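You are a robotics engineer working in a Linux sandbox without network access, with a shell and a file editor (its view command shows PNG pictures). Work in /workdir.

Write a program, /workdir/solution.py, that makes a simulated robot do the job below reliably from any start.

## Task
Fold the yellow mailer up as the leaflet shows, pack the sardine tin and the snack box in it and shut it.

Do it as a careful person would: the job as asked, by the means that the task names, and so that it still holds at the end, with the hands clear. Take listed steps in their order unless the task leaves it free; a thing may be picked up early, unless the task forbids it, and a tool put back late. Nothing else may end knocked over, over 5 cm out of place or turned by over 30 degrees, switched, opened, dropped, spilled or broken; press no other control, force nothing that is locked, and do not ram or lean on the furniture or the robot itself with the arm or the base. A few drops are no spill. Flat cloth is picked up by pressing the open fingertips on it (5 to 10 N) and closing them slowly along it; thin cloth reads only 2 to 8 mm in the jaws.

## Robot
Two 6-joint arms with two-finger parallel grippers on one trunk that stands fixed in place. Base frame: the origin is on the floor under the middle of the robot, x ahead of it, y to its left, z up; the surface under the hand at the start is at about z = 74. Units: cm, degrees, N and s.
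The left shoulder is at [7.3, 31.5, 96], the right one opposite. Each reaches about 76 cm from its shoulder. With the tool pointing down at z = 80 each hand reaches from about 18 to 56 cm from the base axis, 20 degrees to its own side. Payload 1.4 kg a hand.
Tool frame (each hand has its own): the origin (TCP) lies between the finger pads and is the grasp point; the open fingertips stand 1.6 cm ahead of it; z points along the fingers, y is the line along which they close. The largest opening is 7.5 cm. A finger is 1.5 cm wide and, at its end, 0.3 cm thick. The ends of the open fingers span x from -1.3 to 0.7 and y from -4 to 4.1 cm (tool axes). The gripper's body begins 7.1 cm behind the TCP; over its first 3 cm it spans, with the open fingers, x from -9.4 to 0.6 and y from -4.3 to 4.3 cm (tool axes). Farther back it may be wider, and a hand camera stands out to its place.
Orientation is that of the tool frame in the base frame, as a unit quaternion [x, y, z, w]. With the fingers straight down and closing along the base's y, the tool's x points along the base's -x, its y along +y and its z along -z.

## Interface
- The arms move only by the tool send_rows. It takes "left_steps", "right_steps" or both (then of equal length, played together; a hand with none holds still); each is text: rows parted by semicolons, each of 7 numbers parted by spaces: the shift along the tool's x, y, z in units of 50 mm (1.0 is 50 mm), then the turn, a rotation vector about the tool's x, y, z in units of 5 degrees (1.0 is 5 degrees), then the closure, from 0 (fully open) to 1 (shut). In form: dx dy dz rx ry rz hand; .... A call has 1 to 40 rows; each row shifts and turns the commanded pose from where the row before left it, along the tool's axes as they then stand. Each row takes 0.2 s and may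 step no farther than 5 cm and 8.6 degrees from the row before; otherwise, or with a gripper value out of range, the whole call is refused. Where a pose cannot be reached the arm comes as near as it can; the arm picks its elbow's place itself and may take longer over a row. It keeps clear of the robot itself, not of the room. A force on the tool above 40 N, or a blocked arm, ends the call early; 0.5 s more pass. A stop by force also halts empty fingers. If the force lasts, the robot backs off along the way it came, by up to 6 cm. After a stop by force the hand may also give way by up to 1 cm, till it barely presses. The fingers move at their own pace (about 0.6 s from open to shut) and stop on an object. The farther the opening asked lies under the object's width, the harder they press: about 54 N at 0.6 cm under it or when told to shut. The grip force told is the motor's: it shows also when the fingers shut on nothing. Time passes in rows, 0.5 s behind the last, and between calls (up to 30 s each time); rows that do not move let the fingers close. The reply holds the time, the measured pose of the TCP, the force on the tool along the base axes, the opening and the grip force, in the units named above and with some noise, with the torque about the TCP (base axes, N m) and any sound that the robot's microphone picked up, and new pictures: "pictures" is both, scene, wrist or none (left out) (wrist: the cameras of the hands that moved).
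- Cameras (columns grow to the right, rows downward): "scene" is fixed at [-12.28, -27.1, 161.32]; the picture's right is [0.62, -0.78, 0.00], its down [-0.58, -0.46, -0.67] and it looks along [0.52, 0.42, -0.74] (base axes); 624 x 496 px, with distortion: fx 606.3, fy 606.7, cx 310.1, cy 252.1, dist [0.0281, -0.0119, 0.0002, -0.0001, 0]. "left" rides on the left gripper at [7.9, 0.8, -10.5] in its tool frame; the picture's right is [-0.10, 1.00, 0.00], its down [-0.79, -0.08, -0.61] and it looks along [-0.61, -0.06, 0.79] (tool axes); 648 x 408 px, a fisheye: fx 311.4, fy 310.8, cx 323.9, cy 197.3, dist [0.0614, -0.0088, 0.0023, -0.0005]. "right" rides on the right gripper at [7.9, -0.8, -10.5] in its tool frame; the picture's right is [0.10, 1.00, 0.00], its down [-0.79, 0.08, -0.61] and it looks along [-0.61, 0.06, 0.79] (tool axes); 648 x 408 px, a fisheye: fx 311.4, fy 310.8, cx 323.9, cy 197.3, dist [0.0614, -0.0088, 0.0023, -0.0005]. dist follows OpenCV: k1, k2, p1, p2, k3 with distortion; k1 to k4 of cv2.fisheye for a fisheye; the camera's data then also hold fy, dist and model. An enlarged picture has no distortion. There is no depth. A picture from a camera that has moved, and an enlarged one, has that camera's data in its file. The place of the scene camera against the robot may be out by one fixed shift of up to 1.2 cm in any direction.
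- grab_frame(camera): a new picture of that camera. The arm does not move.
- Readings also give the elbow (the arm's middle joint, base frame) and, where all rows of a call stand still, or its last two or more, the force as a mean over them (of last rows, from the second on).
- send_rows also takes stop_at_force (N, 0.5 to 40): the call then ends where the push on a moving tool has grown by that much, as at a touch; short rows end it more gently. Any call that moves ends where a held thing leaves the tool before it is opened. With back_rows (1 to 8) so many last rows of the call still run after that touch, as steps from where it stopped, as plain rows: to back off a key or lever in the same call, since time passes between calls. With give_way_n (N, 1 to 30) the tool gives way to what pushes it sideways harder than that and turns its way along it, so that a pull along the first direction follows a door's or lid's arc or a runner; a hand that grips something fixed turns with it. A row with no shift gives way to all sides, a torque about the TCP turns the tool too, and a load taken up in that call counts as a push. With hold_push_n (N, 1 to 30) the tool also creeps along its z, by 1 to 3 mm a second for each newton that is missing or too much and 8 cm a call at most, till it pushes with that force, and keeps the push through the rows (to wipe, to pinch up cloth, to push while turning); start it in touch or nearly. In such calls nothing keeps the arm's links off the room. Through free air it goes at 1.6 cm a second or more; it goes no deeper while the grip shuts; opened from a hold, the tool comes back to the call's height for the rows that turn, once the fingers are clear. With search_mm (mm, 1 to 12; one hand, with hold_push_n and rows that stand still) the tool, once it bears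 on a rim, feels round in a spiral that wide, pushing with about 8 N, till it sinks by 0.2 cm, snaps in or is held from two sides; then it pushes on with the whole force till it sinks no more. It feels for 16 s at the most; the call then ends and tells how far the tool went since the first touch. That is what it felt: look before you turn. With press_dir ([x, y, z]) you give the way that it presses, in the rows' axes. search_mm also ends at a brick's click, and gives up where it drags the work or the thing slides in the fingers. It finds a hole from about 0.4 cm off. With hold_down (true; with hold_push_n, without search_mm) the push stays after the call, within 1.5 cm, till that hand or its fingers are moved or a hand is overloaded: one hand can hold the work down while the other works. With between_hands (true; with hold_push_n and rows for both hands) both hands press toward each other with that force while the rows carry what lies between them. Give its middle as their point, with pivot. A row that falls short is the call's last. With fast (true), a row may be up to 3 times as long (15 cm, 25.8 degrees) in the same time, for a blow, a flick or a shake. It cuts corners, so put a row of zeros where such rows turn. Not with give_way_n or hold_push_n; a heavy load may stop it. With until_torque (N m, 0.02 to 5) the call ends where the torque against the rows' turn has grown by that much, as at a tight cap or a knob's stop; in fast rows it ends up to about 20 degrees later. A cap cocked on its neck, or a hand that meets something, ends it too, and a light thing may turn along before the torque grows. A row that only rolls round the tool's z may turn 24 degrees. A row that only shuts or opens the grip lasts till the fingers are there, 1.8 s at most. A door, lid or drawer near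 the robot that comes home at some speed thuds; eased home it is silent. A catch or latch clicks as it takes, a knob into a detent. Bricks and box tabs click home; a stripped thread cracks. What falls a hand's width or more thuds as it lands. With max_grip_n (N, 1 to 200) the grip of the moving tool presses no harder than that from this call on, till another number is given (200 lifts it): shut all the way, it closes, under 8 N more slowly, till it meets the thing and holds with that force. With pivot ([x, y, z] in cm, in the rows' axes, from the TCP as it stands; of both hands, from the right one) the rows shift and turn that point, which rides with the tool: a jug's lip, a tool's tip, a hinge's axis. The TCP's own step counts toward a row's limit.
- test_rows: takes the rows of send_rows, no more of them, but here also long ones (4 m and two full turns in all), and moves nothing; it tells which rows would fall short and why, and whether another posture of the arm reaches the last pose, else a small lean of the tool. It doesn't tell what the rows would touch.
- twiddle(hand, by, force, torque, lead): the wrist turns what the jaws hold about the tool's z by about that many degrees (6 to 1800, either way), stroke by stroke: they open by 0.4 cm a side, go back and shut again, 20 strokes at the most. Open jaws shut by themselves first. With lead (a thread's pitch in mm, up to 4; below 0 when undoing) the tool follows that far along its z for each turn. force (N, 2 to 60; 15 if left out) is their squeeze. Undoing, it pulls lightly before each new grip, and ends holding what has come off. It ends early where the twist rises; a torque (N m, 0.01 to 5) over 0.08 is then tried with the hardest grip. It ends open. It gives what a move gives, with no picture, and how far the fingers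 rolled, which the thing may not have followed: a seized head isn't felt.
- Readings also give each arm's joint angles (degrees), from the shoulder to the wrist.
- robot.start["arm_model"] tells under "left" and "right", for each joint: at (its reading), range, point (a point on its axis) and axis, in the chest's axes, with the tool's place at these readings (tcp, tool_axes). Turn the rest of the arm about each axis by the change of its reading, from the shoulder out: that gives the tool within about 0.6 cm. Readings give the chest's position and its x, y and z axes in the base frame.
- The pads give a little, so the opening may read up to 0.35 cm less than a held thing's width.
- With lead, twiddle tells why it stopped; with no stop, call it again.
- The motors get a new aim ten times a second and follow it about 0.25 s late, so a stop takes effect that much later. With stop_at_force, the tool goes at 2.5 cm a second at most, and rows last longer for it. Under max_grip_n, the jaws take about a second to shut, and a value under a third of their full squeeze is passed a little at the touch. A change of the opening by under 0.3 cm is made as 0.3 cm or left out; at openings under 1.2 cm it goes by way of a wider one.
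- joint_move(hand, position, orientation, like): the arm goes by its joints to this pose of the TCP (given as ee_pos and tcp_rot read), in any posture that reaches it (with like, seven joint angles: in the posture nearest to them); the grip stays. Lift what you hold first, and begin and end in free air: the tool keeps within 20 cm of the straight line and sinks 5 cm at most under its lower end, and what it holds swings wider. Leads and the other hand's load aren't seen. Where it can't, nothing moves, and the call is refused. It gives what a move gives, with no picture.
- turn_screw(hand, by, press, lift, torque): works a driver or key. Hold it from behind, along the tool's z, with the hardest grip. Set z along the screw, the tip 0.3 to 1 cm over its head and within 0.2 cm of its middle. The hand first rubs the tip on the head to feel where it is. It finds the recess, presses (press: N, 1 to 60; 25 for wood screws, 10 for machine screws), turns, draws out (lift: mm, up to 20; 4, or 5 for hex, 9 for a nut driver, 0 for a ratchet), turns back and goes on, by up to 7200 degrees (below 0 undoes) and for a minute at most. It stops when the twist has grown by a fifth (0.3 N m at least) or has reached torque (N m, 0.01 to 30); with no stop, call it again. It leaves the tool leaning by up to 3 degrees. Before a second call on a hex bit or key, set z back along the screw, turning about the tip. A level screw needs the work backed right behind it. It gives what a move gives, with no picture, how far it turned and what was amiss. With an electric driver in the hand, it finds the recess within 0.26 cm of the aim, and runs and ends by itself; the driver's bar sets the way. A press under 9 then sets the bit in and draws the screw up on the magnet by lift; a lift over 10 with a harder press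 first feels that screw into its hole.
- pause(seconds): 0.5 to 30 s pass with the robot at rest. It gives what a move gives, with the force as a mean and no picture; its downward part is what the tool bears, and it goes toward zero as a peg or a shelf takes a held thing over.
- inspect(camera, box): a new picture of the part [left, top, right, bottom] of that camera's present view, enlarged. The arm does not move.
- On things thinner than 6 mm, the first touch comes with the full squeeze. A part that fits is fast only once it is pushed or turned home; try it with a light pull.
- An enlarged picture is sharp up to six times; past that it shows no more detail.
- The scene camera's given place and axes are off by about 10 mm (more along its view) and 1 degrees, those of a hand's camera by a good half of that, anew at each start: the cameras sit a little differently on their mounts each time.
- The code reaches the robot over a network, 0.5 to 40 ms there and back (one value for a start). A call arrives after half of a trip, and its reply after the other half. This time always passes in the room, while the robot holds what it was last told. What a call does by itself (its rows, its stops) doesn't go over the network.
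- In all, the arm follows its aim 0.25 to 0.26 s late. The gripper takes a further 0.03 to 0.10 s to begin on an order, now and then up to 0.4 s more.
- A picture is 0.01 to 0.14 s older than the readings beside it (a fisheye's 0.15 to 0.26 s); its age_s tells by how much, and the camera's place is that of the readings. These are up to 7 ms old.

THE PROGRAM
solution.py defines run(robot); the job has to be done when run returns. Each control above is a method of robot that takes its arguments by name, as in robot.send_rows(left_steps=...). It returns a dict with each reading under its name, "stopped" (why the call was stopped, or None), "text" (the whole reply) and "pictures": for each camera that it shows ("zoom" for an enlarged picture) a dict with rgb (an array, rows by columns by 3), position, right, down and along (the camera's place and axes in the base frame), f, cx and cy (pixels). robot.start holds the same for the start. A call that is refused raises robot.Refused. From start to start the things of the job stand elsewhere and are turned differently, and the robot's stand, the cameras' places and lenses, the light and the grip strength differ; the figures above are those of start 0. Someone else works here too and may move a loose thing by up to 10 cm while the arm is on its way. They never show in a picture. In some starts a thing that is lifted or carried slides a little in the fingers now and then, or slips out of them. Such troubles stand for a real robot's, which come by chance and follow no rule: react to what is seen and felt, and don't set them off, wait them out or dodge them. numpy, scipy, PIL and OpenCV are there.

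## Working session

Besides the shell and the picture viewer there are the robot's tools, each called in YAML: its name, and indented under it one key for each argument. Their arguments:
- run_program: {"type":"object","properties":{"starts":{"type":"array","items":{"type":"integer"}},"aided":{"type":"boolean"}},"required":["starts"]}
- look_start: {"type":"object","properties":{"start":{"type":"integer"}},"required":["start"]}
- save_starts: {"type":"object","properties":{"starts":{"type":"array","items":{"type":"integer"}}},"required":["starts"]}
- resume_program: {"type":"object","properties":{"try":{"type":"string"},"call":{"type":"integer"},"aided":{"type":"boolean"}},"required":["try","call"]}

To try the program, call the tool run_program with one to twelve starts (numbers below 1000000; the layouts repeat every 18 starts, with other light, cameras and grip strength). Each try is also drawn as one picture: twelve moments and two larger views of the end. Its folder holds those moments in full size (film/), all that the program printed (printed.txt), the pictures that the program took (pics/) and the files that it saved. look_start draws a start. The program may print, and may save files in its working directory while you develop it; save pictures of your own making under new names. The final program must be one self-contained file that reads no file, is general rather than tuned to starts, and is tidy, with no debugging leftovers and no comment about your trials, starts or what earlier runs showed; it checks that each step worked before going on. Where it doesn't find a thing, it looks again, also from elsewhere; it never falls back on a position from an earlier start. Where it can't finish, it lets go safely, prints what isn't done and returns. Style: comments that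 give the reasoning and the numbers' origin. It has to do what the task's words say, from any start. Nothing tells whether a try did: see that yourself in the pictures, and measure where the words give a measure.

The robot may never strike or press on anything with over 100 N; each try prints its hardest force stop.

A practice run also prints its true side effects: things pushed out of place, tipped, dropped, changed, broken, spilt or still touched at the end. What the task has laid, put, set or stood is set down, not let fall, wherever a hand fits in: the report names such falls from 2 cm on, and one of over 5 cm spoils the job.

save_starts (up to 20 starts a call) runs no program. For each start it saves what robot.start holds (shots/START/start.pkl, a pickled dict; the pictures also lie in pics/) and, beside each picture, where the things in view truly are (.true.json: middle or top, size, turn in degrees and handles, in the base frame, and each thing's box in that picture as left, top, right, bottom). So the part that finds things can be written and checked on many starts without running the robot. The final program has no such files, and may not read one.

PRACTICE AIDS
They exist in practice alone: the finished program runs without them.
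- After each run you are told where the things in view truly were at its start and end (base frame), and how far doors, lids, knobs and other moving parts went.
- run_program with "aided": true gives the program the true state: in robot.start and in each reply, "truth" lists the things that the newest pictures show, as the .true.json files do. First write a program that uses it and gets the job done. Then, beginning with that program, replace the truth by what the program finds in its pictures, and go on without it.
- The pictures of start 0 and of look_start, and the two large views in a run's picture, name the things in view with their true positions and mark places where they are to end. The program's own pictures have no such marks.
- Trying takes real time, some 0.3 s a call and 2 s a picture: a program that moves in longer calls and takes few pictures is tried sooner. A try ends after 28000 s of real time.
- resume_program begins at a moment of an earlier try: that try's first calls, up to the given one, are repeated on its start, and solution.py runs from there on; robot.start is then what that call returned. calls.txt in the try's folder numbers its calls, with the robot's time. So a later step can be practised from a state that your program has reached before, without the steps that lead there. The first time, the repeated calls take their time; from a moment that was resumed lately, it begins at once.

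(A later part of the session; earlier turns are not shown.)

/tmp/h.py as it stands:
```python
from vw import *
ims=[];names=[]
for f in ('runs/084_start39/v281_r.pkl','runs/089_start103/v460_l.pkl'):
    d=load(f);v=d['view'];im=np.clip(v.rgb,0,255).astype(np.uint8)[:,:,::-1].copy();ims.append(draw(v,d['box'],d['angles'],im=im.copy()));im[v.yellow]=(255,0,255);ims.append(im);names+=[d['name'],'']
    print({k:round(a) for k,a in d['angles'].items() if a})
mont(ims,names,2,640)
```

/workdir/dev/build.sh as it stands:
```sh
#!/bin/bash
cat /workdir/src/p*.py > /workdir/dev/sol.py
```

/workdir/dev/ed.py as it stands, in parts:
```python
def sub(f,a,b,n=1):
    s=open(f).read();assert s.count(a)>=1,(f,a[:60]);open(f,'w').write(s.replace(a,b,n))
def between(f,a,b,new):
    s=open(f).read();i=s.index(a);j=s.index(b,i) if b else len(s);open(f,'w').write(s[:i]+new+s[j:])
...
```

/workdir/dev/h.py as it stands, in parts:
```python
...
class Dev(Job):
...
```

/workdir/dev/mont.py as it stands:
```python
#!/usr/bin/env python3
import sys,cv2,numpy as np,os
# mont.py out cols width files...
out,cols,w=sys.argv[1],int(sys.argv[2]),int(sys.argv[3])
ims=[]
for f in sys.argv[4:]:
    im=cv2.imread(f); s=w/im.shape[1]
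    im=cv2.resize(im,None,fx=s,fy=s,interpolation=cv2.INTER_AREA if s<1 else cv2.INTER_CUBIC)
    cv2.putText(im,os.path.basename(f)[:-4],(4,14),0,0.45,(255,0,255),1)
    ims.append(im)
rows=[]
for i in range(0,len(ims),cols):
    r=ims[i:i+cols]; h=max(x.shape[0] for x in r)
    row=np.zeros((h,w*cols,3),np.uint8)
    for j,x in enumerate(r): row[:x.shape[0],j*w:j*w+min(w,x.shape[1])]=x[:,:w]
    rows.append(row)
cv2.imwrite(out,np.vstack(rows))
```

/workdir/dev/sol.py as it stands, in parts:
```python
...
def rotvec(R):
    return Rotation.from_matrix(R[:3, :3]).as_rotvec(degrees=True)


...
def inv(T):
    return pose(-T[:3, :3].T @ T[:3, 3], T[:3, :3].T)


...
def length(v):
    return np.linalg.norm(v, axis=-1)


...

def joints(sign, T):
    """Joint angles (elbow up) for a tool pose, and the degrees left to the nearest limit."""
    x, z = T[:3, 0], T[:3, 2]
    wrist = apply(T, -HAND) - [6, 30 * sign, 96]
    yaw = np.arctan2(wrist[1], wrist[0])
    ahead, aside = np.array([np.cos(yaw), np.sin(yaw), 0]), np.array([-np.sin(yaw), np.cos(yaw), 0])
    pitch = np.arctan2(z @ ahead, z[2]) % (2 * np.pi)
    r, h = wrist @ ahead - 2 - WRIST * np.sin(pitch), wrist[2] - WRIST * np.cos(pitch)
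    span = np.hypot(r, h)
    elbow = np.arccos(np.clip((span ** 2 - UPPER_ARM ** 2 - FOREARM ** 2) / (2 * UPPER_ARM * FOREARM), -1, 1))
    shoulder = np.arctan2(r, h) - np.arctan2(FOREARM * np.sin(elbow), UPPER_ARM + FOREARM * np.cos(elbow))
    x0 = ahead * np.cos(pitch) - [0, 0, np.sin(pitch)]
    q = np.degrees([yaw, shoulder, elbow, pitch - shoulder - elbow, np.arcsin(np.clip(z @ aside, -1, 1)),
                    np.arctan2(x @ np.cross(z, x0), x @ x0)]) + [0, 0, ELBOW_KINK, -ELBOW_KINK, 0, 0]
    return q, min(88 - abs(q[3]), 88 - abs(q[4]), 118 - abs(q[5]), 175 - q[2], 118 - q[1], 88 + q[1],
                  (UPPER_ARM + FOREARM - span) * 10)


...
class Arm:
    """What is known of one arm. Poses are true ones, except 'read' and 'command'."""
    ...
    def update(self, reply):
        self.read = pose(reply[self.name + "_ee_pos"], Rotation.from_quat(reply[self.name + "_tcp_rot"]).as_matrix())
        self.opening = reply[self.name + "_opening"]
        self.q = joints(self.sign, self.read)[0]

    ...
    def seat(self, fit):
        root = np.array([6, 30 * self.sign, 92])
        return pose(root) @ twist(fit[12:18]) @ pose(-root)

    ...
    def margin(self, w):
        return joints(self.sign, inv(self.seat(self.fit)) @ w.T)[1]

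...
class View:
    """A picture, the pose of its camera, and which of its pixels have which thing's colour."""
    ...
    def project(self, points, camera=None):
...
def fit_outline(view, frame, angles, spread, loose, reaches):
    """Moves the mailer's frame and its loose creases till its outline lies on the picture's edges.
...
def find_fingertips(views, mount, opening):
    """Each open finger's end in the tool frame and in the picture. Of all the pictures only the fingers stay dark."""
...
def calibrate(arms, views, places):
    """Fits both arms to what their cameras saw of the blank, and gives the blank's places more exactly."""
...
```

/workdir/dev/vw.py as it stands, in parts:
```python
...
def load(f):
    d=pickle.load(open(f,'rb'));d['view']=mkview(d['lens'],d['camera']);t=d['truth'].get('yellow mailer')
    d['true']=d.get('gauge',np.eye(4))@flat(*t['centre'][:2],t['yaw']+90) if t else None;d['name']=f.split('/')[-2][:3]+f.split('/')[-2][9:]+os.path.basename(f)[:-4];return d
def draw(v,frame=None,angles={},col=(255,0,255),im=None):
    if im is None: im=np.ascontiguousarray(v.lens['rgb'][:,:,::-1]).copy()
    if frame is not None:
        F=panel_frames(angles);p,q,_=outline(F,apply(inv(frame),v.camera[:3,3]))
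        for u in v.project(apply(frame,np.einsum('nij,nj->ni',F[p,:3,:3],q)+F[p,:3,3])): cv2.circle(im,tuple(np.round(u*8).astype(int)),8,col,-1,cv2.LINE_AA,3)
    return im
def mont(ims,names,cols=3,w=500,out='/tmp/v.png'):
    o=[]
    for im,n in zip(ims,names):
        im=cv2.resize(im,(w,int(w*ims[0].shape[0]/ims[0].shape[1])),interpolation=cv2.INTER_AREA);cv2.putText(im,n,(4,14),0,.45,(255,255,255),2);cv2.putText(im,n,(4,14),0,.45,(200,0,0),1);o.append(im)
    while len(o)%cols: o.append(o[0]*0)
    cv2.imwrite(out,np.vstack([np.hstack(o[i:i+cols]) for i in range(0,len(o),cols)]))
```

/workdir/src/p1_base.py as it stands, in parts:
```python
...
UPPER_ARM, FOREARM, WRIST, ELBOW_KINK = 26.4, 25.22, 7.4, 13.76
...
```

```bash
cd /workdir && grep -v '^#.*\(deliver\|pick\|jaws\|release\)' runs/103_start118/log.txt | cut -c1-200 | head -70; ls runs/103_start118
```

```text
SAVED 0 0
#6 rest:969 t4 R(29.9,-37.9,94.0) o7.49 |  sar[46.8, 24.6, 75.2],48 sna[55.6, -14.2, 75.0],-112
#7 look_out:989 t6 L(40.2,38.0,99.0) o7.49 | 
#10 rest:969 t9 L(30.0,38.0,94.0)F(5,1,1) o7.49 | 
#11 look_out:989 t11 R(40.1,-38.0,99.1)F(-4,0,-3) o7.49 | 
#14 rest:969 t14 R(29.9,-38.1,94.0) o7.49 | 
#16 survey:1010 t16 L(-0.1,5.5,14.4) o7.49 |  dM(-1.1,0.6,2)
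#19 survey:1010 t19 L(-1.3,3.4,13.0) o7.49 |  dM(-1.1,0.6,2)
#22 survey:1010 t24 L(3.4,7.8,10.9) o7.49 |  dM(-1.1,0.6,2)
#25 survey:1010 t27 L(-3.6,2.8,12.6) o7.49 |  dM(-1.1,0.6,2)
#28 rest:969 t31 L(15.9,32.3,20.0) o7.49 |  dM(-1.1,0.6,2)
#29 survey:1010 t34 R(-4.6,-3.3,14.5) o7.49 |  dM(-1.1,0.6,2)
#32 survey:1010 t37 R(-3.5,-1.3,13.0) o7.49 |  dM(-1.1,0.6,2)
#35 survey:1010 t41 R(-4.2,-7.7,10.7) o7.49 |  dM(-1.1,0.6,2)
#38 survey:1010 t44 R(-4.5,0.8,12.5) o7.49 |  dM(-1.1,0.6,2)
#41 rest:969 t48 R(-19.6,-35.0,20.0) o7.49 |  dM(-1.1,0.6,2)
SURVEY [4, 4] rms 0.66 err [ 0.43 -0.75] -1.3 cpu 1
ROOM {'far': 66, 'left': 45, 'right': -39}
SAVED 1 41
#42 rest:969 t50 R(-19.4,-34.5,20.1) o7.49 |  dM(0.0,0.0,-0)
SAVED 2 61
#62 rest:969 t75 L(17.0,32.2,20.0) o7.32 |  dM(0.0,0.0,-0)
#82 rest:969 t99 R(-19.5,-34.5,20.0) o7.49 |  dM(0.0,0.0,-0)
SAVED 3 101
#102 rest:969 t125 L(16.9,32.2,20.0) o7.49 |  dM(-0.0,-0.1,-0)
#103 locate:1047 t127 R(-5.0,-9.3,20.3) o7.49 |  dM(-0.0,-0.1,-0)
  MEASURE err(-0.15,0.12,-0.1) prior(0.0,0.1,-0) front 0>-0.6/0.0 168 0.97 
#106 rest:969 t131 R(-19.1,-34.6,19.9) o7.49 |  dM(0.1,-0.1,0)
#107 drag:1072 t132 L(2.8,13.5,9.0) o0.0 |  dM(0.1,-0.1,0)
#108 drag:1072 t135 R(3.1,-13.5,9.0) o0.0 |  dM(0.1,-0.1,0)
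#109 drag:1073 t136 L(2.8,13.6,1.1) o0.0 R(2.9,-13.4,0.9) o0.0 |  dM(0.1,-0.1,0)
#110 drag:1073 t137 L(2.8,13.5,0.9) o0.0 R(2.9,-13.5,0.9) o0.0 |  dM(0.1,-0.1,0)
#111 drag:1073 t138 L(3.0,13.6,0.9) o0.0 R(2.9,-13.5,0.9) o0.0 |  dM(0.1,-0.1,0)
#112 drag:1074 t139 L(2.6,14.6,0.2)e(-0.4,1.1,-0.1)F(-0,2,17) o0.0 R(2.5,-13.5,0.3)e(-0.5,-0.0,0.0)F(-0,0,11) o0.0 |  dM(0.1,-0.1,0)
#113 drag:1085 t141 L(4.2,10.6,0.9)e(1.2,-2.9,0.6) o0.0 R(4.9,-15.3,0.5)e(1.9,-1.8,0.2) o0.0 |  dM(1.2,-1.2,1)
#114 drag:1085 t142 L(3.5,12.2,0.2)e(0.5,-1.3,-0.1)F(-1,1,6) o0.0 R(3.3,-14.3,0.3)e(0.3,-0.8,-0.0)F(-4,1,7) o0.0 |  dM(0.5,0.4,-3)
#115 drag:1085 t144 L(3.2,13.5,0.2)F(1,3,6) o0.0 R(2.6,-13.1,0.2)e(-0.4,0.4,-0.1)F(-5,3,8) o0.0 |  dM(0.0,1.6,-4)
#116 drag:1086 t145 L(3.3,13.3,0.2) o0.0 R(2.5,-13.4,0.4)e(-0.5,0.1,0.1) o0.0 |  dM(0.0,1.6,-4)
#117 drag:1087 t146 L(3.3,13.3,9.2)e(0.3,-0.2,0.2) o0.0 R(3.0,-13.7,9.2) o0.0 |  dM(0.0,1.6,-4)
#118 rest:969 t148 L(23.2,32.8,19.9) o7.49 |  dM(0.0,1.6,-4)
#119 rest:969 t150 R(-33.6,-18.1,19.9) o7.49 |  dM(0.0,1.6,-4)
#120 locate:1047 t153 R(-9.6,-2.0,20.2) o7.49 |  dM(0.0,1.6,-4)
  MEASURE err(-0.12,0.13,0.6) prior(0.1,-1.6,4) front -1>-0.0/0.0 184 0.97 
#123 rest:969 t156 R(-32.0,-22.1,20.0) o7.49 |  dM(0.1,-0.1,-1)
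#124 survey:1010 t159 L(0.5,0.2,13.9)F(3,7,-0) o7.49 |  dM(0.1,-0.1,-1)
#127 survey:1010 t162 L(5.2,3.9,12.4) o7.49 |  dM(0.1,-0.1,-1)
#130 survey:1010 t165 L(10.7,3.7,9.4) o7.49 |  dM(0.1,-0.1,-1)
#133 survey:1010 t169 L(12.6,8.6,11.4)F(6,-3,-3) o7.49 |  dM(0.1,-0.1,-1)
#136 survey:1010 t172 L(4.1,7.0,10.9)F(5,-2,-3) o7.49 |  dM(0.1,-0.1,-1)
#139 survey:1010 t175 L(-2.7,0.0,13.3) o7.49 |  dM(0.1,-0.1,-1)
#142 rest:969 t179 L(21.2,32.4,20.0) o7.49 |  dM(0.1,-0.1,-1)
#143 survey:1010 t182 R(-0.2,-0.5,13.9)F(-6,-2,-1) o7.49 |  dM(0.1,-0.1,-1)
#146 survey:1010 t185 R(-3.8,-5.3,12.4) o7.49 |  dM(0.1,-0.1,-1)
#149 survey:1010 t188 R(-3.3,-10.7,9.6)F(-7,3,1) o7.49 |  dM(0.1,-0.1,-1)
#152 survey:1010 t193 R(-8.1,-12.8,11.4) o7.49 |  dM(0.1,-0.1,-1)
#155 survey:1010 t195 R(-7.0,-4.2,11.0) o7.49 |  dM(0.1,-0.1,-1)
#158 survey:1010 t198 R(-0.1,2.7,13.3) o7.49 |  dM(0.1,-0.1,-1)
#161 rest:969 t202 R(-32.0,-22.2,20.1) o7.49 |  dM(0.1,-0.1,-1)
.log('GAVE UP',name);break
           ~~~~~~~~~^^^^^^^^^^^
  File "/workdir/dev/exp.py", line 10, in <lambda>
    Dev.attempt=lambda s,name,f,*a:(f(*a),True)[1]
                                    ~^^^^
  File "/workdir/dev/sol.py", line 1673, in turn_blank
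    self.survey(SECOND_VIEWS)
    ~~~~~~~~~~~^^^^^^^^^^^^^^
  File "/workdir/dev/h.py", line 94, in survey
    t=time.process_time();super().survey(v);s.gauge=np.eye(4);D=inv(s.truebox())@s.box if s.truth else np.eye(4)
                          ~~~~~~~~~~~~~~^^^
  File "/workdir/dev/sol.py", line 1019, in survey
0.state
1.state
2.state
3.state
calls.txt
film
film.png
log.txt
pics
printed.txt
room.pkl
solution.py
v003_l.pkl
v005_r.pkl
v009_l.pkl
v013_r.pkl
v018_l.pkl
v021_l.pkl
v024_l.pkl
v027_l.pkl
v031_r.pkl
v034_r.pkl
v037_r.pkl
v040_r.pkl
v045_l.pkl
v048_l.pkl
v065_r.pkl
v068_r.pkl
v085_l.pkl
v088_l.pkl
v105_r.pkl
v122_r.pkl
v126_l.pkl
v129_l.pkl
v132_l.pkl
v135_l.pkl
v138_l.pkl
v141_l.pkl
v145_r.pkl
v148_r.pkl
v151_r.pkl
v154_r.pkl
v157_r.pkl
v160_r.pkl
```

```bash
cd /workdir && cat > dev/recal.py <<'EOF'
from vw import *
d='/workdir/runs/103_start118/'
S=pickle.load(open(d+'3.state','rb'))
ims=[];names=[]
for f in sorted(glob.glob(d+'v*.pkl')):
    D=load(f)
    if D['tag']!='survey': continue
    v=D['view'];fit=fit_outline(v,D['box'],{},[3,3,3,6,6,6],{},(48,24,12,6,3))
    E=inv(D['true'])@fit.frame
    print(D['name'],fit.count,round(fit.share,2),E[:3,3],rotvec(E),D['q'])
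    ims.append(draw(v,fit.frame));names.append(D['name'])
mont(ims[8:],names[8:],4,400)
print(S['left'].fit,S['right'].fit,sep='\n')
EOF
dev/py dev/recal.py
```

```text
103118v018_l 137 0.9 [-0.38  1.48  0.85] [ 2.71 -1.2  -2.43] [-45.58  14.87 107.19  48.97  -1.23   0.25]
103118v021_l 118 0.98 [0.81 2.32 0.8 ] [ 3.06 -2.   -2.51] [-63.9   23.62 104.21  50.16  21.    31.09]
103118v024_l 151 0.9 [-0.3  -0.11  1.83] [ 1.32 -0.25 -2.06] [-15.88  21.58 119.67  36.04 -38.67 -14.76]
103118v027_l 104 0.85 [ 1.3  -0.38  1.02] [ 3.03 -1.18 -2.26] [-44.71  -1.25 137.68  19.69  -1.65 -99.03]
103118v031_r 132 0.86 [0.39 0.1  0.88] [ 1.01 -0.84 -0.15] [49.79 20.34 99.68 50.98  1.13  0.04]
103118v034_r 139 0.99 [0.38 0.15 0.66] [ 1.01 -0.54 -0.28] [ 66.32  29.02  95.97  52.34 -21.03 -32.51]
103118v037_r 138 0.97 [ 0.64 -0.11  1.07] [ 0.5  -1.64 -0.28] [ 21.95  26.1  113.37  36.06  38.7   17.81]
103118v040_r 123 0.87 [0.22 0.4  0.87] [ 1.04 -0.8   0.21] [ 48.59   5.   131.37  19.76   1.39  99.19]
103118v126_l 128 0.96 [0.25 0.03 0.08] [-0.15 -0.04  0.55] [-56.4   33.96  86.91  58.74  22.18  85.48]
103118v129_l 130 0.96 [ 0.39  0.29 -0.14] [0.14 0.02 0.82] [-41.37  10.84 123.17  24.84   0.45 101.33]
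103118v132_l 142 0.94 [ 0.31  0.04 -0.11] [ 0.39 -0.26  0.49] [-19.5   41.71  78.73  66.12 -31.43  76.65]
103118v135_l 154 0.97 [ 0.07 -0.03  0.1 ] [-0.04  0.13  0.43] [ -0.39  56.39  71.01  81.72 -52.66   8.89]
103118v138_l 129 0.98 [-0.03 -0.06  0.14] [ 0.04 -0.07  0.47] [-10.07  23.7  127.46  14.1  -45.91 -63.8 ]
103118v141_l 158 0.96 [-0.05 -0.25  0.09] [-0.07 -0.01  0.53] [-40.07  27.16  93.03  53.68  -0.06 -97.26]
103118v145_r 119 1.0 [-0.    0.07 -0.06] [-0.16  0.12  0.62] [ 58.22  33.6   86.93  55.32 -19.99 -84.06]
103118v148_r 136 0.99 [-0.07 -0.03 -0.07] [-0.21  0.03  0.3 ] [ 43.28  10.32 123.77  21.05   1.32 -99.78]
103118v151_r 179 0.98 [ 0.    0.04 -0.01] [-0.17  0.16  0.45] [ 21.46  41.09  79.27  62.22  33.26 -75.15]
103118v154_r 144 0.98 [-0.14  0.11  0.16] [0.12 0.33 0.64] [ 2.21 55.65 71.93 77.58 54.23 -7.29]
103118v157_r 128 0.98 [ 0.05  0.25 -0.02] [-0.17  0.14  0.63] [ 12.01  23.21 128.21  10.24  47.43  65.56]
103118v160_r 145 1.0 [ 0.    0.01 -0.08] [0.09 0.03 0.41] [41.82 26.89 93.22 50.03  2.1  98.43]
[-0.69 -0.05  0.68 -3.9  -0.29 -1.85  1.6  -0.03  0.46  0.01 -0.12 -0.45 -0.12 -0.09 -0.02  0.01 -0.28 -0.15 -0.    0.07  0.08  0.94  1.61  0.7 ]
[-0.49  1.02  0.27 -0.26 -1.32  0.72  0.02  0.04 -0.01 -0.13  0.38 -0.13  0.12  0.09  0.03  0.14 -0.97 -0.1  -0.    0.08  0.07  0.83  1.52  0.7 ]
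```

View /tmp/v.png

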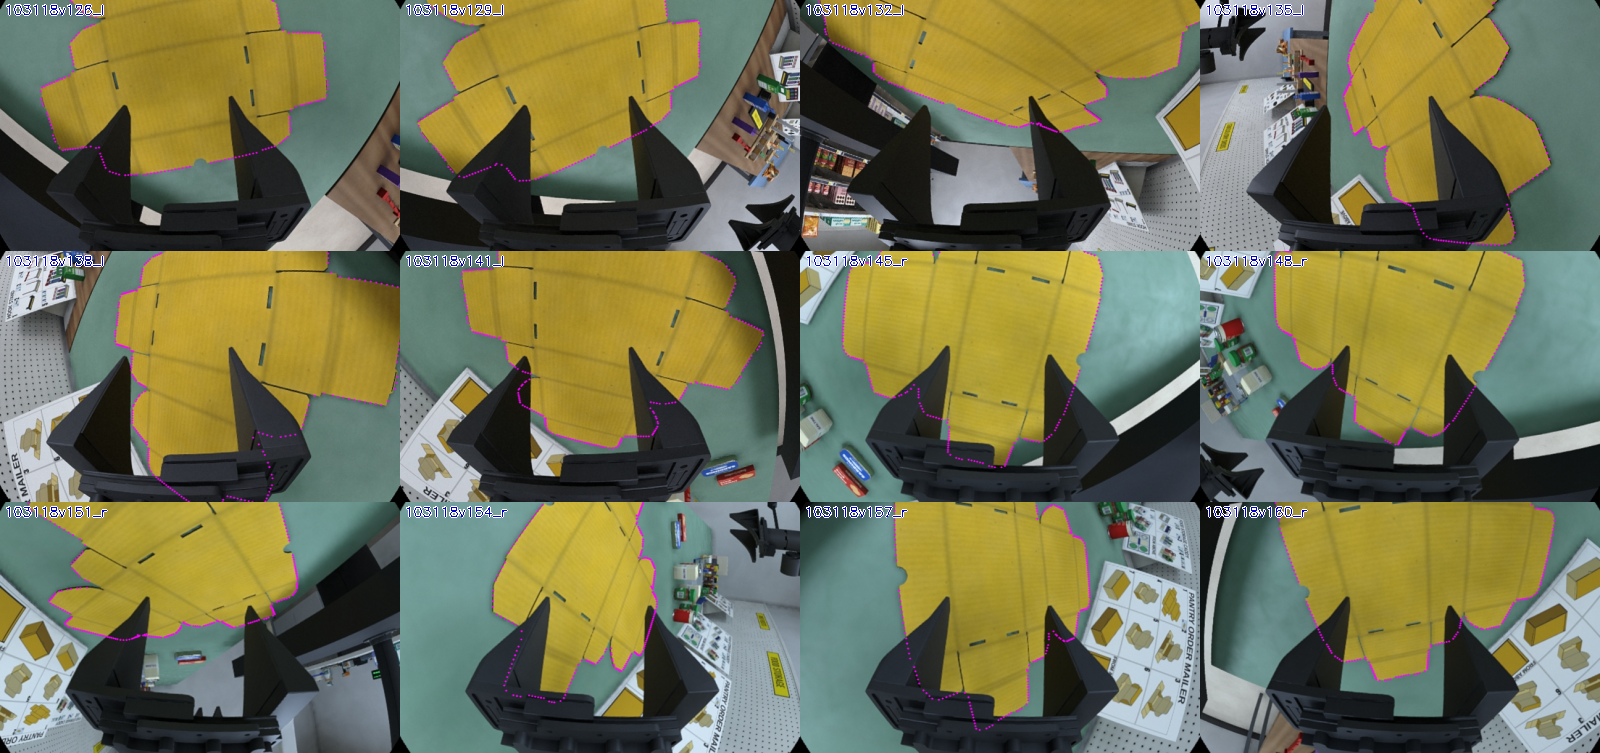

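```bash
cd /workdir && cat > dev/recal.py <<'EOF'
from vw import *
d='/workdir/runs/103_start118/'
S=pickle.load(open(d+'3.state','rb'))
ims=[];names=[]
for a in (S['left'],S['right']):
    V=[load(f) for f in sorted(glob.glob(d+f'v*_{a.name[0]}.pkl'))]
    first=[D['view'] for D in V if int(D['name'][-5:-2])<42]
    allv=first+[D['view'] for D in V if int(D['name'][-5:-2])>123]
    for vs in(first,allv):
        tips=find_fingertips(vs,a.mount,7.5)
        print(a.name,len(vs),[(vs[0].project(p,a.mount),u) for p,u in tips])
        im=np.percentile([v.rgb for v in vs],75,axis=0).clip(0,255).astype(np.uint8)[:,:,::-1].copy()
        for p,u in tips:
            cv2.circle(im,tuple(np.round(u).astype(int)),2,(255,0,255),-1);cv2.circle(im,tuple(np.round(vs[0].project(p,a.mount)).astype(int)),2,(0,0,255),-1)
        ims.append(im[100:260,150:450]);names.append(a.name)
mont(ims,names,2,700)
EOF
dev/py dev/recal.py
```

```text
left 6 [(array([406.79, 156.18]), array([374.59, 155.33])), (array([240.41, 170.14]), array([206.17, 170.17]))]
left 12 [(array([406.79, 156.18]), array([374.61, 155.5 ])), (array([240.41, 170.14]), array([244.54, 137.5 ]))]
right 6 [(array([407.3 , 168.97]), array([404.53, 167.83])), (array([240.12, 154.86]), array([237.93, 153.33]))]
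right 12 [(array([407.3 , 168.97]), array([404.49, 167.83])), (array([240.12, 154.86]), array([237.96, 153.33]))]
```

View /tmp/v.png

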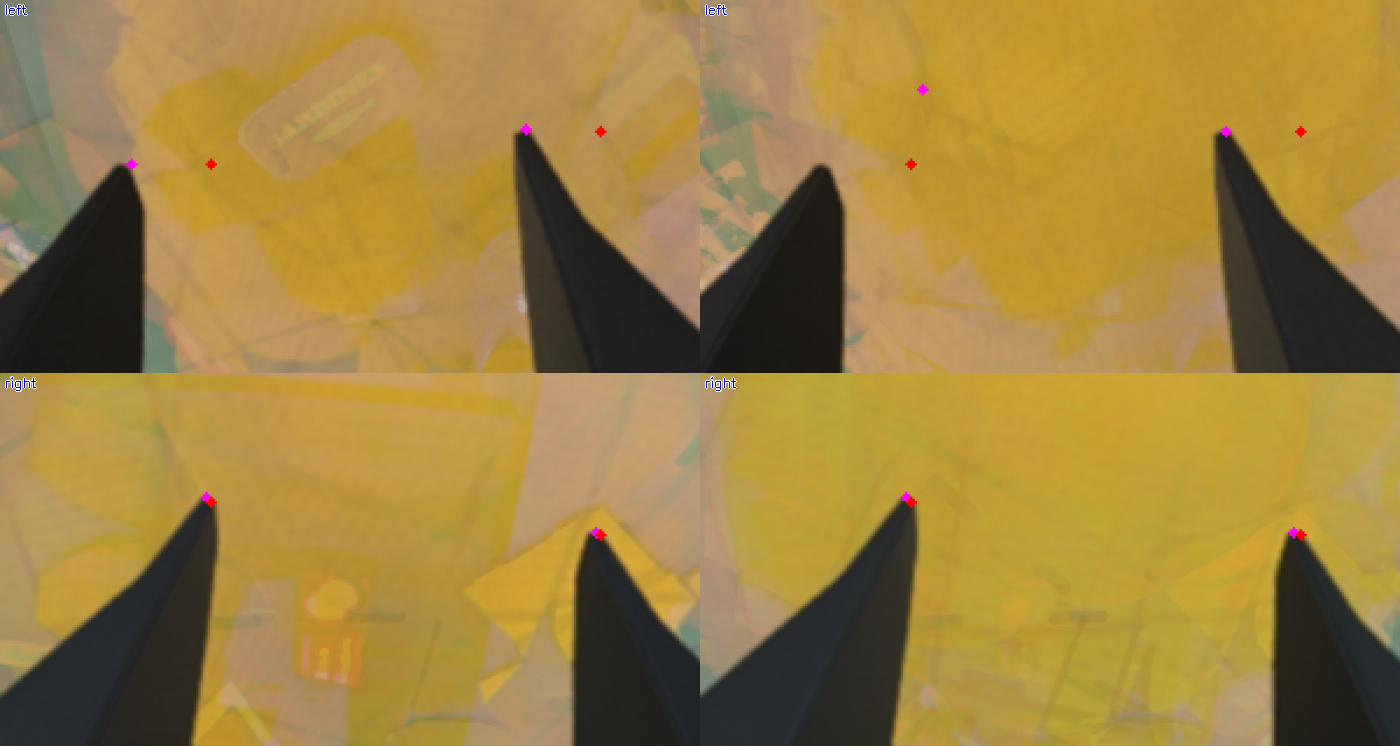

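```bash
cd /workdir && cat > /tmp/e.py <<'EOF'
from ed import *
between(V,'def find_fingertips(','def calibrate(','''def find_fingertips(views, mount, opening):
    """Each open finger's end in the tool frame and in the picture. Of all the pictures only the fingers stay dark."""
    bright, tips = np.percentile([v.rgb[..., 1] for v in views], 75, axis=0).astype(np.float32), []
    for sign in (1, -1):
        point = np.array([0.65, sign * (opening / 2 + 0.1), 1.55])
        u, v = np.round(views[0].project(point, mount)).astype(int) - 75         # 3.5 cm around where it should show
        patch = cv2.resize(bright[v:v + 170, u:u + 150], None, fx=6, fy=6)
        blobs = cv2.connectedComponents((patch < (np.percentile(patch[-240:], 8) + np.median(patch[:450])) / 2).astype(np.uint8))[1]
        if blobs[-1].any():
            finger = blobs == np.bincount(blobs[-1][blobs[-1] > 0]).argmax()
            row = np.flatnonzero(finger.any(1))[0]
            column = np.nonzero(finger[row:row + 12])[1].mean()
            tips.append((point, np.array([u + (column + 0.5) / 6 - 0.5, v + row / 6 - 0.5])))
    return tips


''')
EOF
cat dev/ed.py; cp dev/sol.py /tmp/sol_old.py; PYTHONPATH=dev python3 /tmp/e.py; sed -n '/^def find_fingertips/,/^def calibrate/p' src/p3_vision.py | tail -5
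cat > dev/regtips.py <<'EOF'
from vw import *
import json
sys.path.insert(0,'/tmp');import sol_old
from PIL import Image
seen={}
for d in sorted(glob.glob('/workdir/runs/*_start*'),reverse=True):
    st=int(d.split('start')[-1])
    if st in seen or int(d.split('/')[-1][:3])<66: continue
    if not os.path.exists(d+'/pics/000_left.png') or len(glob.glob(d+'/pics/0[0-4]*_right.png'))<6: continue
    seen[st]=d
sp=pickle.load(open('/workdir/shots/15/start.pkl','rb'))
offs=[]
for st,d in sorted(seen.items()):
    o=f'{st:4d}'
    for n in('left','right'):
        fs=sorted(glob.glob(d+f'/pics/*_{n}.png'))[:7]
        J=json.load(open(fs[0][:-3]+'json'));mount=Arm(n,sp).mount
        l=dict(sp['pictures'][n]);l.update({k:J[k] for k in J if k in('f','fy','cx','cy','dist')})
        if 'fx' in J: l['f']=J['fx']
        vs=[View({**l,'rgb':np.array(Image.open(f).convert('RGB'))}) for f in fs]
        a,b=sol_old.find_fingertips(vs,mount,7.5),find_fingertips(vs,mount,7.5)
        e=np.array([u-vs[0].project(p,mount) for p,u in b]);offs.append(e.mean(0))
        o+=f'  {n[0]} off {e.round().ravel()} d {max(length(x[1]-y[1]) for x,y in zip(a,b)):.2f}'
    print(o)
print(np.mean(offs,0),np.std(offs,0))
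EOF
dev/py dev/regtips.py
```

```text
def sub(f,a,b,n=1):
    s=open(f).read();assert s.count(a)>=1,(f,a[:60]);open(f,'w').write(s.replace(a,b,n))
def between(f,a,b,new):
    s=open(f).read();i=s.index(a);j=s.index(b,i) if b else len(s);open(f,'w').write(s[:i]+new+s[j:])
J='/workdir/src/p5_job.py';V='/workdir/src/p3_vision.py';B='/workdir/src/p1_base.py';W='/workdir/src/p4_ways.py'
            tips.append((point, np.array([u + (column + 0.5) / 6 - 0.5, v + row / 6 - 0.5])))
    return tips


def calibrate(arms, views, places):
   0  l off [-12.  -8. -21.  -7.] d 0.02  r off [  8.  -3. -12.  -4.] d 0.17
   1  l off [  0. -14.  -2. -14.] d 0.02  r off [16.  5.  2.  6.] d 0.02
   2  l off [-2. -8.  2. -8.] d 0.01  r off [  2. -11.  -3. -14.] d 0.17
   4  l off [-9.  3. -5.  3.] d 0.01  r off [-10.   4.  -7.   4.] d 0.17
   5  l off [-13. -11.  -4. -11.] d 0.04  r off [-14.   4. -12.   2.] d 0.17
   6  l off [  5.   4. -10.   4.] d 0.03  r off [11. -1. -3. -2.] d 0.01
   7  l off [-8. -0.  4.  1.] d 0.17  r off [2. 4. 7. 4.] d 0.17
  11  l off [ 17. -10.  10. -11.] d 0.17  r off [ 9. -4. -3. -3.] d 0.01
  15  l off [-1.  7. -0.  8.] d 0.17  r off [ -0. -12. -10. -13.] d 0.17
  19  l off [ -8.  14. -11.  13.] d 0.17  r off [-8. -6. -3. -7.] d 0.17
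  21  l off [-6. 19. -2. 18.] d 0.17  r off [ 1.  7. -3. 10.] d 0.01
  23  l off [-4. 11.  5.  9.] d 0.02  r off [ 5. 11. 11. 14.] d 0.01
  26  l off [-1. -7.  9. -9.] d 0.17  r off [ 1.  2.  1. -0.] d 0.01
  27  l off [-4. -1. -8. -0.] d 0.04  r off [-6.  4. -2.  2.] d 0.01
  28  l off [ -1. -16. -11. -15.] d 0.02  r off [ -1. -14.  -6. -13.] d 0.02
  30  l off [3. 8. 4. 6.] d 0.00  r off [ 4. -5. 11. -5.] d 0.17
  31  l off [-16.   2. -10.   3.] d 0.02  r off [-3. -8. -3. -9.] d 0.03
  32  l off [15.  7.  6.  7.] d 0.17  r off [ -7.   3. -14.   3.] d 0.01
  34  l off [25.  5.  5.  4.] d 0.17  r off [-5.  5.  3.  7.] d 0.00
  35  l off [ -1. -13. -11. -12.] d 0.02  r off [12.  9. 11.  9.] d 0.01
  36  l off [ 5. 12. -0. 13.] d 0.01  r off [8. 2. 8. 2.] d 0.01
  39  l off [8. 2. 5. 1.] d 0.02  r off [9. 4. 4. 3.] d 0.17
  40  l off [-5.  8. -4.  7.] d 0.17  r off [ 2.  2. -9. -1.] d 0.02
  41  l off [ -3.   8. -11.   8.] d 0.02  r off [-15.   5. -15.   5.] d 0.03
  42  l off [11.  6.  7.  6.] d 0.17  r off [ 6. -3.  1. -3.] d 0.01
  43  l off [13.  6. -6.  6.] d 0.17  r off [  6.  -9. -14. -14.] d 0.02
  45  l off [-2. -5. -6. -6.] d 0.01  r off [  1.  -8.  -0. -11.] d 0.17
  47  l off [9. 9. 5. 8.] d 0.01  r off [-7. -2. -7. -2.] d 0.03
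  48  l off [-9.  7. -2.  5.] d 0.03  r off [  1. -10.  -5. -10.] d 0.00
  50  l off [-4. -5. -6. -5.] d 0.01  r off [4. 7. 1. 7.] d 0.01
  52  l off [-5. -3. -2. -3.] d 0.17  r off [  0.  -8. -21. -10.] d 0.17
  53  l off [  3. -13.  -1. -12.] d 0.01  r off [7. 3. 5. 3.] d 0.04
  57  l off [ -3.  11. -10.  13.] d 0.01  r off [ 2.  0.  1. -0.] d 0.03
 100  l off [ 5. -1.  1.  0.] d 0.02  r off [-1.  9.  4.  9.] d 0.03
 101  l off [-6. 11.  5. 10.] d 0.17  r off [ 9. 14. -2. 12.] d 0.17
 102  l off [-2. -1. -3.  1.] d 0.17  r off [ 19. -15. -15. -17.] d 0.17
 103  l off [-4.  3. -4.  3.] d 0.17  r off [ 13. -13.   3. -13.] d 0.02
 104  l off [ -1.  -3. -15.  -2.] d 0.02  r off [-5. 10.  1.  9.] d 0.17
 105  l off [3. 3. 2. 5.] d 0.17  r off [6. 5. 5. 5.] d 0.02
 106  l off [-11.  -7.  -9.  -5.] d 0.17  r off [-13.   3.  -8.   5.] d 0.01
 107  l off [-2. -8. -3. -7.] d 0.17  r off [ 4. -7. -4. -7.] d 0.17
 108  l off [-5.  6.  3.  5.] d 0.02  r off [ -7.  -9.  -5. -10.] d 0.17
 109  l off [ 0. 10.  5. 10.] d 0.17  r off [-1. -5. -5. -5.] d 0.02
 110  l off [ 0. -3. -7. -3.] d 0.04  r off [3. 4. 1. 3.] d 0.17
 111  l off [ 11. -10.  14. -12.] d 0.17  r off [ 2.  2. 10.  2.] d 0.01
 112  l off [6. 4. 4. 4.] d 0.01  r off [ -9.  -1. -10.  -2.] d 0.17
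 113  l off [-7. 15.  0. 12.] d 0.17  r off [ -7.  12. -15.  13.] d 0.17
 114  l off [-26. -14. -28. -11.] d 0.17  r off [2. 3. 2. 4.] d 0.17
 115  l off [ 5. -6. -2. -5.] d 0.02  r off [15. -3.  9. -4.] d 0.01
 116  l off [13.  4. -1.  6.] d 0.17  r off [12. 13. 14. 13.] d 0.02
 117  l off [-3. 19.  9. 16.] d 0.17  r off [6. 1. 3. 0.] d 0.01
 118  l off [-33.  -0. -39.   0.] d 22.36  r off [-2. -1. -1. -2.] d 0.01
 119  l off [-6.  2. -6.  2.] d 0.17  r off [ 5. 15. 17. 16.] d 0.01
 120  l off [-2. -4. -8. -3.] d 0.01  r off [ -9.  -5. -14.  -4.] d 0.01
 121  l off [7. 5. 7. 5.] d 0.03  r off [ 20.  -9.   7. -12.] d 0.03
 122  l off [11. -6.  9. -5.] d 0.17  r off [ 9. 10.  7.  9.] d 0.03
 123  l off [-15.  -6.  -2.  -8.] d 0.02  r off [-5.  4. -6.  4.] d 0.17
[-0.87  0.44] [7.94 8.04]
```

```bash
cd /workdir && cat > /tmp/e.py <<'EOF'
from ed import *
sub(B,'''def joints(sign, T):
    """Joint angles (elbow up) for a tool pose, and the degrees left to the nearest limit."""''','''def joints(sign, T, offsets=0):
    """Joint angles (elbow up) for a tool pose, less the offsets, and the degrees left to the nearest limit."""''')
sub(B,'''+ [0, 0, ELBOW_KINK, -ELBOW_KINK, 0, 0]
''','''+ [0, 0, ELBOW_KINK, -ELBOW_KINK, 0, 0] - offsets
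''')
sub(B,'return joints(self.sign, inv(self.seat(self.fit)) @ w.T)[1]','return joints(self.sign, inv(self.seat(self.fit)) @ w.T, self.fit[:6])[1]')
EOF
PYTHONPATH=dev python3 /tmp/e.py; cat runs/101_start121/printed.txt; ls runs/101_start121/film; ls runs/101_start121/pics | grep png | tr '\n' ' '; sed -n '335,460p' runs/101_start121/calls.txt | awk '{printf "%s:%s:%s ",$1,$2,substr($4,1,1)}'
```

```text
Trying to raise the front wall: stopped in row 11 (left hand): the force on the tool passed its limit at 40 N (the readings are from after the stop); the commanded pose is now the measured one.
Trying to lock the right wall: the right tabs don't click.
Trying to lock the right wall: the right wall doesn't fold double.
Trying to lock the right wall: the right wall doesn't fold double.
Trying to lock the right wall: the right wall doesn't fold double.
Trying to lock the right wall: the right wall doesn't fold double.
Trying to lock the right wall: the right wall doesn't fold double.
Not done: lock the right wall, fold in the left ears, lock the left wall, pack the sardine tin, pack the snack box, fold in the right wing, fold in the left wing, fold in the tuck flap, shut the lid
00_0s.png
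01_26s.png
02_62s.png
03_104s.png
04_149s.png
05_211s.png
06_294s.png
07_406s.png
08_559s.png
09_655s.png
10_765s.png
11_864s.png
000_left.png 000_right.png 000_scene.png 001_scene.png 003_left.png 005_right.png 010_left.png 015_right.png 017_scene.png 020_left.png 024_left.png 028_left.png 031_left.png 036_right.png 040_right.png 044_right.png 047_right.png 054_left.png 057_left.png 082_right.png 085_right.png 106_left.png 109_left.png 128_right.png 156_right.png 174_right.png 179_left.png 182_left.png 185_left.png 189_left.png 192_left.png 195_left.png 200_right.png 203_right.png 206_right.png 209_right.png 213_right.png 216_right.png 220_right.png 239_right.png 256_right.png 273_right.png 290_right.png 295_right.png 317_right.png 334_right.png 348_right.png 364_right.png 372_right.png 389_right.png 397_right.png 412_right.png 483_right.png 511_right.png 539_right.png 567_right.png 595_right.png 335:522.8:p 336:526.2:s 337:527.6:s 338:528.3:s 339:529.0:s 340:529.8:s 341:533.1:s 342:534.6:s 343:535.8:s 344:535.8:g 345:536.6:s 346:539.0:s 347:539.7:s 348:540.6:s 349:541.3:s 350:542.1:s 351:543.2:s 352:543.3:g 353:545.7:s 354:546.6:s 355:547.4:s 356:548.1:s 357:554.1:s 358:555.9:s 359:559.2:s 360:560.4:s 361:566.3:s 362:568.9:s 363:571.6:s 364:573.0:s 365:574.1:s 366:574.2:g 367:578.1:s 368:579.9:s 369:581.6:s 370:587.2:p 371:588.7:s 372:590.1:s 373:591.4:s 374:592.4:s 375:593.1:s 376:594.1:s 377:595.4:s 378:596.8:s 379:598.2:s 380:599.7:s 381:600.6:s 382:601.5:s 383:602.5:s 384:604.0:s 385:604.9:s 386:605.8:s 387:607.3:s 388:608.0:s 389:609.2:s 390:610.5:s 391:611.8:s 392:612.9:s 393:614.6:s 394:615.7:s 395:616.9:s 396:617.6:s 397:618.8:s 398:620.0:s 399:621.4:s 400:622.5:s 401:623.7:s 402:624.8:s 403:626.6:s 404:627.6:s 405:628.3:s 406:629.5:s 407:630.2:s 408:631.6:s 409:632.7:s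 410:633.9:s 411:635.2:s 412:637.1:s 413:638.1:s 414:638.8:s 415:640.0:s 416:641.2:s 417:642.6:s 418:643.7:s 419:644.9:s 420:646.2:s 421:647.9:s 422:648.9:s 423:649.8:s 424:652.6:s 425:654.7:s 426:655.5:j 427:656.2:s 428:657.2:s 429:657.9:s 430:658.7:s 431:659.4:s 432:661.4:s 433:662.5:s 434:662.5:g 435:666.2:s 436:668.0:s 437:669.7:s 438:675.3:p 439:676.8:s 440:678.9:s 441:679.8:s 442:682.0:s 443:684.0:s 444:685.0:s 445:685.9:s 446:686.9:s 447:687.8:s 448:688.6:s 449:689.3:s 450:690.5:s 451:691.4:s 452:694.1:s 453:696.3:s 454:697.1:s 455:697.8:s 456:698.5:s 457:699.3:s 458:700.0:s 459:702.0:s 460:703.1:s 
```

```bash
cd /workdir && ls -d runs/09[5-9]* runs/100*; W=170 dev/lg 99 $(ls -d runs/099_* | head -1 | sed 's/.*start//') | head -60
```

```text
runs/095_start107
runs/096_start106
runs/097_start112
runs/097_start113
runs/097_start114
runs/097_start115
runs/097_start116
runs/097_start117
runs/098_start110
runs/099_start110
runs/100_start109
SAVED 8 359
#360 straighten_back_wall:1270 t560 R(9.5,-19.0,6.9) o0.0 | BW76 FW89 rBE82 rW6 dM(0.2,0.1,-1)
#361 straighten_back_wall:1271 t562 R(9.4,-8.6,3.2)e(-0.1,-0.1,-0.3) o0.0 | BW76 FW89 rBE82 rW6 dM(0.2,0.1,-1)
#362 straighten_back_wall:1272 t564 R(6.3,-8.5,3.3)F(6,-1,-1) o0.0 | BW92 FW89 rBE82 rW6 dM(-0.1,-0.1,-2)
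#364 straighten_back_wall:1274 t571 R(9.4,-18.1,3.5) o0.0 | BW84 FW89 rBE82 rW6 dM(-0.1,-0.1,-2)
#365 draw_side_over:1311 t572 R(0.9,-27.0,5.9) o0.0 | BW83 FW89 dM(0.2,0.0,-1)
#366 draw_side_over:1314 t573 L(-5.8,5.1,4.1) o0.22 | BW83 FW87 lO2 dM(0.2,0.1,-1)t5
#367 draw_side_over:1315 t574 R(0.9,-26.0,1.1) o0.0 | BW83 FW87 lO2 dM(0.2,0.1,-1)t5
#368 draw_side_over:1315 t575 R(0.9,-26.0,1.0) o0.0 | BW83 FW87 lO2 dM(0.2,0.1,-1)t5
#369 draw_side_over:1315 t576 R(0.9,-26.0,1.1) o0.0 | BW83 FW87 lO2 dM(0.2,0.1,-1)t5
#370 draw_side_over:1316 t577 R(1.0,-21.9,1.5) o0.0 | BW83 FW87 lO2 rBE82 dM(0.2,0.1,-1)t5
#371 draw_side_over:1319 t578 R(1.2,-21.8,2.5) o0.0 L(-6.0,4.5,2.9)F(-2,4,6) o0.22 | BW82 FW87 rBE82 rI5 rW6 rO11 rP6 dM(0.3,-0.1,0)
#372 draw_side_over:1322 t580 R(1.7,-19.8,6.7) o0.0 | BW82 FW87 rBE82 rI8 rW6 rO28 rP9 dM(0.5,-0.0,0)
#373 draw_side_over:1322 t581 R(2.1,-15.9,10.4) o0.0 | BW82 FW87 rBE82 rI7 rW6 rO56 rP8 dM(0.5,0.1,0)
#374 draw_side_over:1322 t582 R(2.7,-10.3,12.1)e(0.2,-0.1,0.4) o2.95 | BW81 FW87 rI7 rW6 rO86 rP7 dM(0.4,0.1,0)
#375 draw_side_over:1322 t583 R(3.2,-8.0,11.9)e(0.7,-0.4,0.9) o6.01 | BW81 FW87 rI13 rW6 rP16 dM(0.4,0.0,-0)
#376 draw_side_over:1322 t584 R(3.5,-5.6,10.5)e(1.0,0.1,1.5) o6.97 | BW81 FW87 rI14 rW6 rP41 dM(0.4,0.0,-0)
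#377 draw_side_over:1322 t585 R(2.6,-5.1,7.0) o6.98 | BW82 FW86 rBE94 rI22 rW6 rP71 dM(0.3,0.0,-0)
#378 draw_side_over:1322 t586 R(2.6,-5.0,5.1) o6.5 | BW82 FW86 rBE94 rI38 rW6 rP76 dM(0.4,0.0,-0)
#379 draw_side_over:1322 t587 R(2.5,-5.7,3.3)e(-0.0,0.3,0.2) o5.0 | BW82 FW86 rI60 rW6 rP76 dM(0.4,0.0,-0)
#380 draw_side_over:1322 t588 R(2.3,-6.7,1.9)e(-0.2,0.4,-0.0) o3.82 | BW82 FW86 rI77 rW6 rP75 dM(0.3,0.0,0)
#381 roll_side:1294 t589 R(2.2,-9.0,1.5)e(-0.3,0.3,0.3)F(-1,-0,8) o3.17 | BW82 FW86 rI84 rW6 rP74 dM(0.3,0.0,0)
#382 roll_side:1294 t590 R(2.4,-9.1,1.5)e(-0.1,0.2,0.3)F(-7,-4,9) o3.17 | BW83 FW86 rI84 rW6 rP75 dM(0.3,0.0,0)
#383 lock_side:1332 t591 L(-6.0,4.5,2.8)F(-4,4,4) o0.22 | BW83 FW87 rI83 rW6 rP75 dM(0.3,-0.0,-0)
#384 lock_side:1333 t592 R(2.9,-10.2,1.7)e(0.4,-0.3,0.5)F(-2,-1,6) o0.85 | BW83 FW87 rI111 rW6 rP69 dM(0.8,0.0,-0)t1
#385 jaws t593 R(2.9,-10.1,1.7)e(0.4,-0.2,0.5)F(-2,-1,5) o0.88 | BW83 FW87 rI111 rW6 rP69 dM(0.8,0.0,-0)t1
#386 press:1328 t595 R(-3.6,-9.9,7.3)e(0.4,-0.0,0.7)F(-2,-1,19) o0.92 | BW84 FW87 rI105 rW6 rP76 dM(0.8,0.0,-0)
#387 press:1328 t596 R(-3.5,-9.9,7.2)e(0.5,-0.0,0.6)F(-5,-2,25) o0.92 | BW86 FW86 rI100 rW6 rP81 dM(0.8,0.0,1) heard: click, click
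#388 press:1328 t597 R(-3.4,-9.7,7.1)e(0.6,0.2,0.5)F(-3,-1,20) o1.42 | BW88 FW87 rW6 dM(0.8,0.0,1)
#389 press:1328 t598 R(-3.6,-9.8,7.0)e(0.4,0.1,0.4)F(-4,-0,26) o1.42 | BW88 FW87 rW6 dM(0.8,0.0,1)
#390 lock_side:1339 t600 R(3.0,-9.9,1.7)e(0.5,-0.0,0.1) o1.42 | BW88 FW87 rW6 dM(0.8,0.0,1)
#391 jaws t600 R(2.9,-10.1,1.6)e(0.4,-0.2,0.0) o3.02 | BW88 FW87 rW6 dM(0.8,0.0,1)
#392 roll_side:1299 t602 R(0.3,-10.1,8.7)e(0.3,-0.2,-0.3) o3.02 | BW88 FW87 rW6 dM(0.8,-0.1,-0)
#393 roll_side:1300 t602 L(-5.2,4.3,2.8)e(0.6,-0.2,0.3) o0.22 | BW88 FW89 rW6 dM(0.8,-0.4,-0)
#394 roll_side:1300 t603 L(-5.3,4.3,2.9)e(0.6,-0.2,0.3) o0.22 | BW88 FW89 rW6 dM(0.7,-0.5,-1)
#395 roll_side:1300 t604 L(-5.3,4.2,2.9)e(0.5,-0.3,0.3) o0.22 | BW88 FW89 rW6 dM(0.8,-0.4,-0)
#396 roll_side:1302 t606 R(-1.9,-27.1,13.9) o3.02 | BW88 FW89 dM(0.3,0.0,0)
SAVED 9 396
DONE
```

```bash
cd /workdir && cat > dev/exp.py <<'EOF'
from h import *
def run(robot):
    Dev(robot).run(0,8)
EOF
dev/build.sh; cd runs/101_start121; python3 ../../dev/mont.py /tmp/v.png 3 520 pics/397_right.png pics/412_right.png pics/483_right.png pics/511_right.png film/09_655s.png film/10_765s.png
```

```text
(no output)
```

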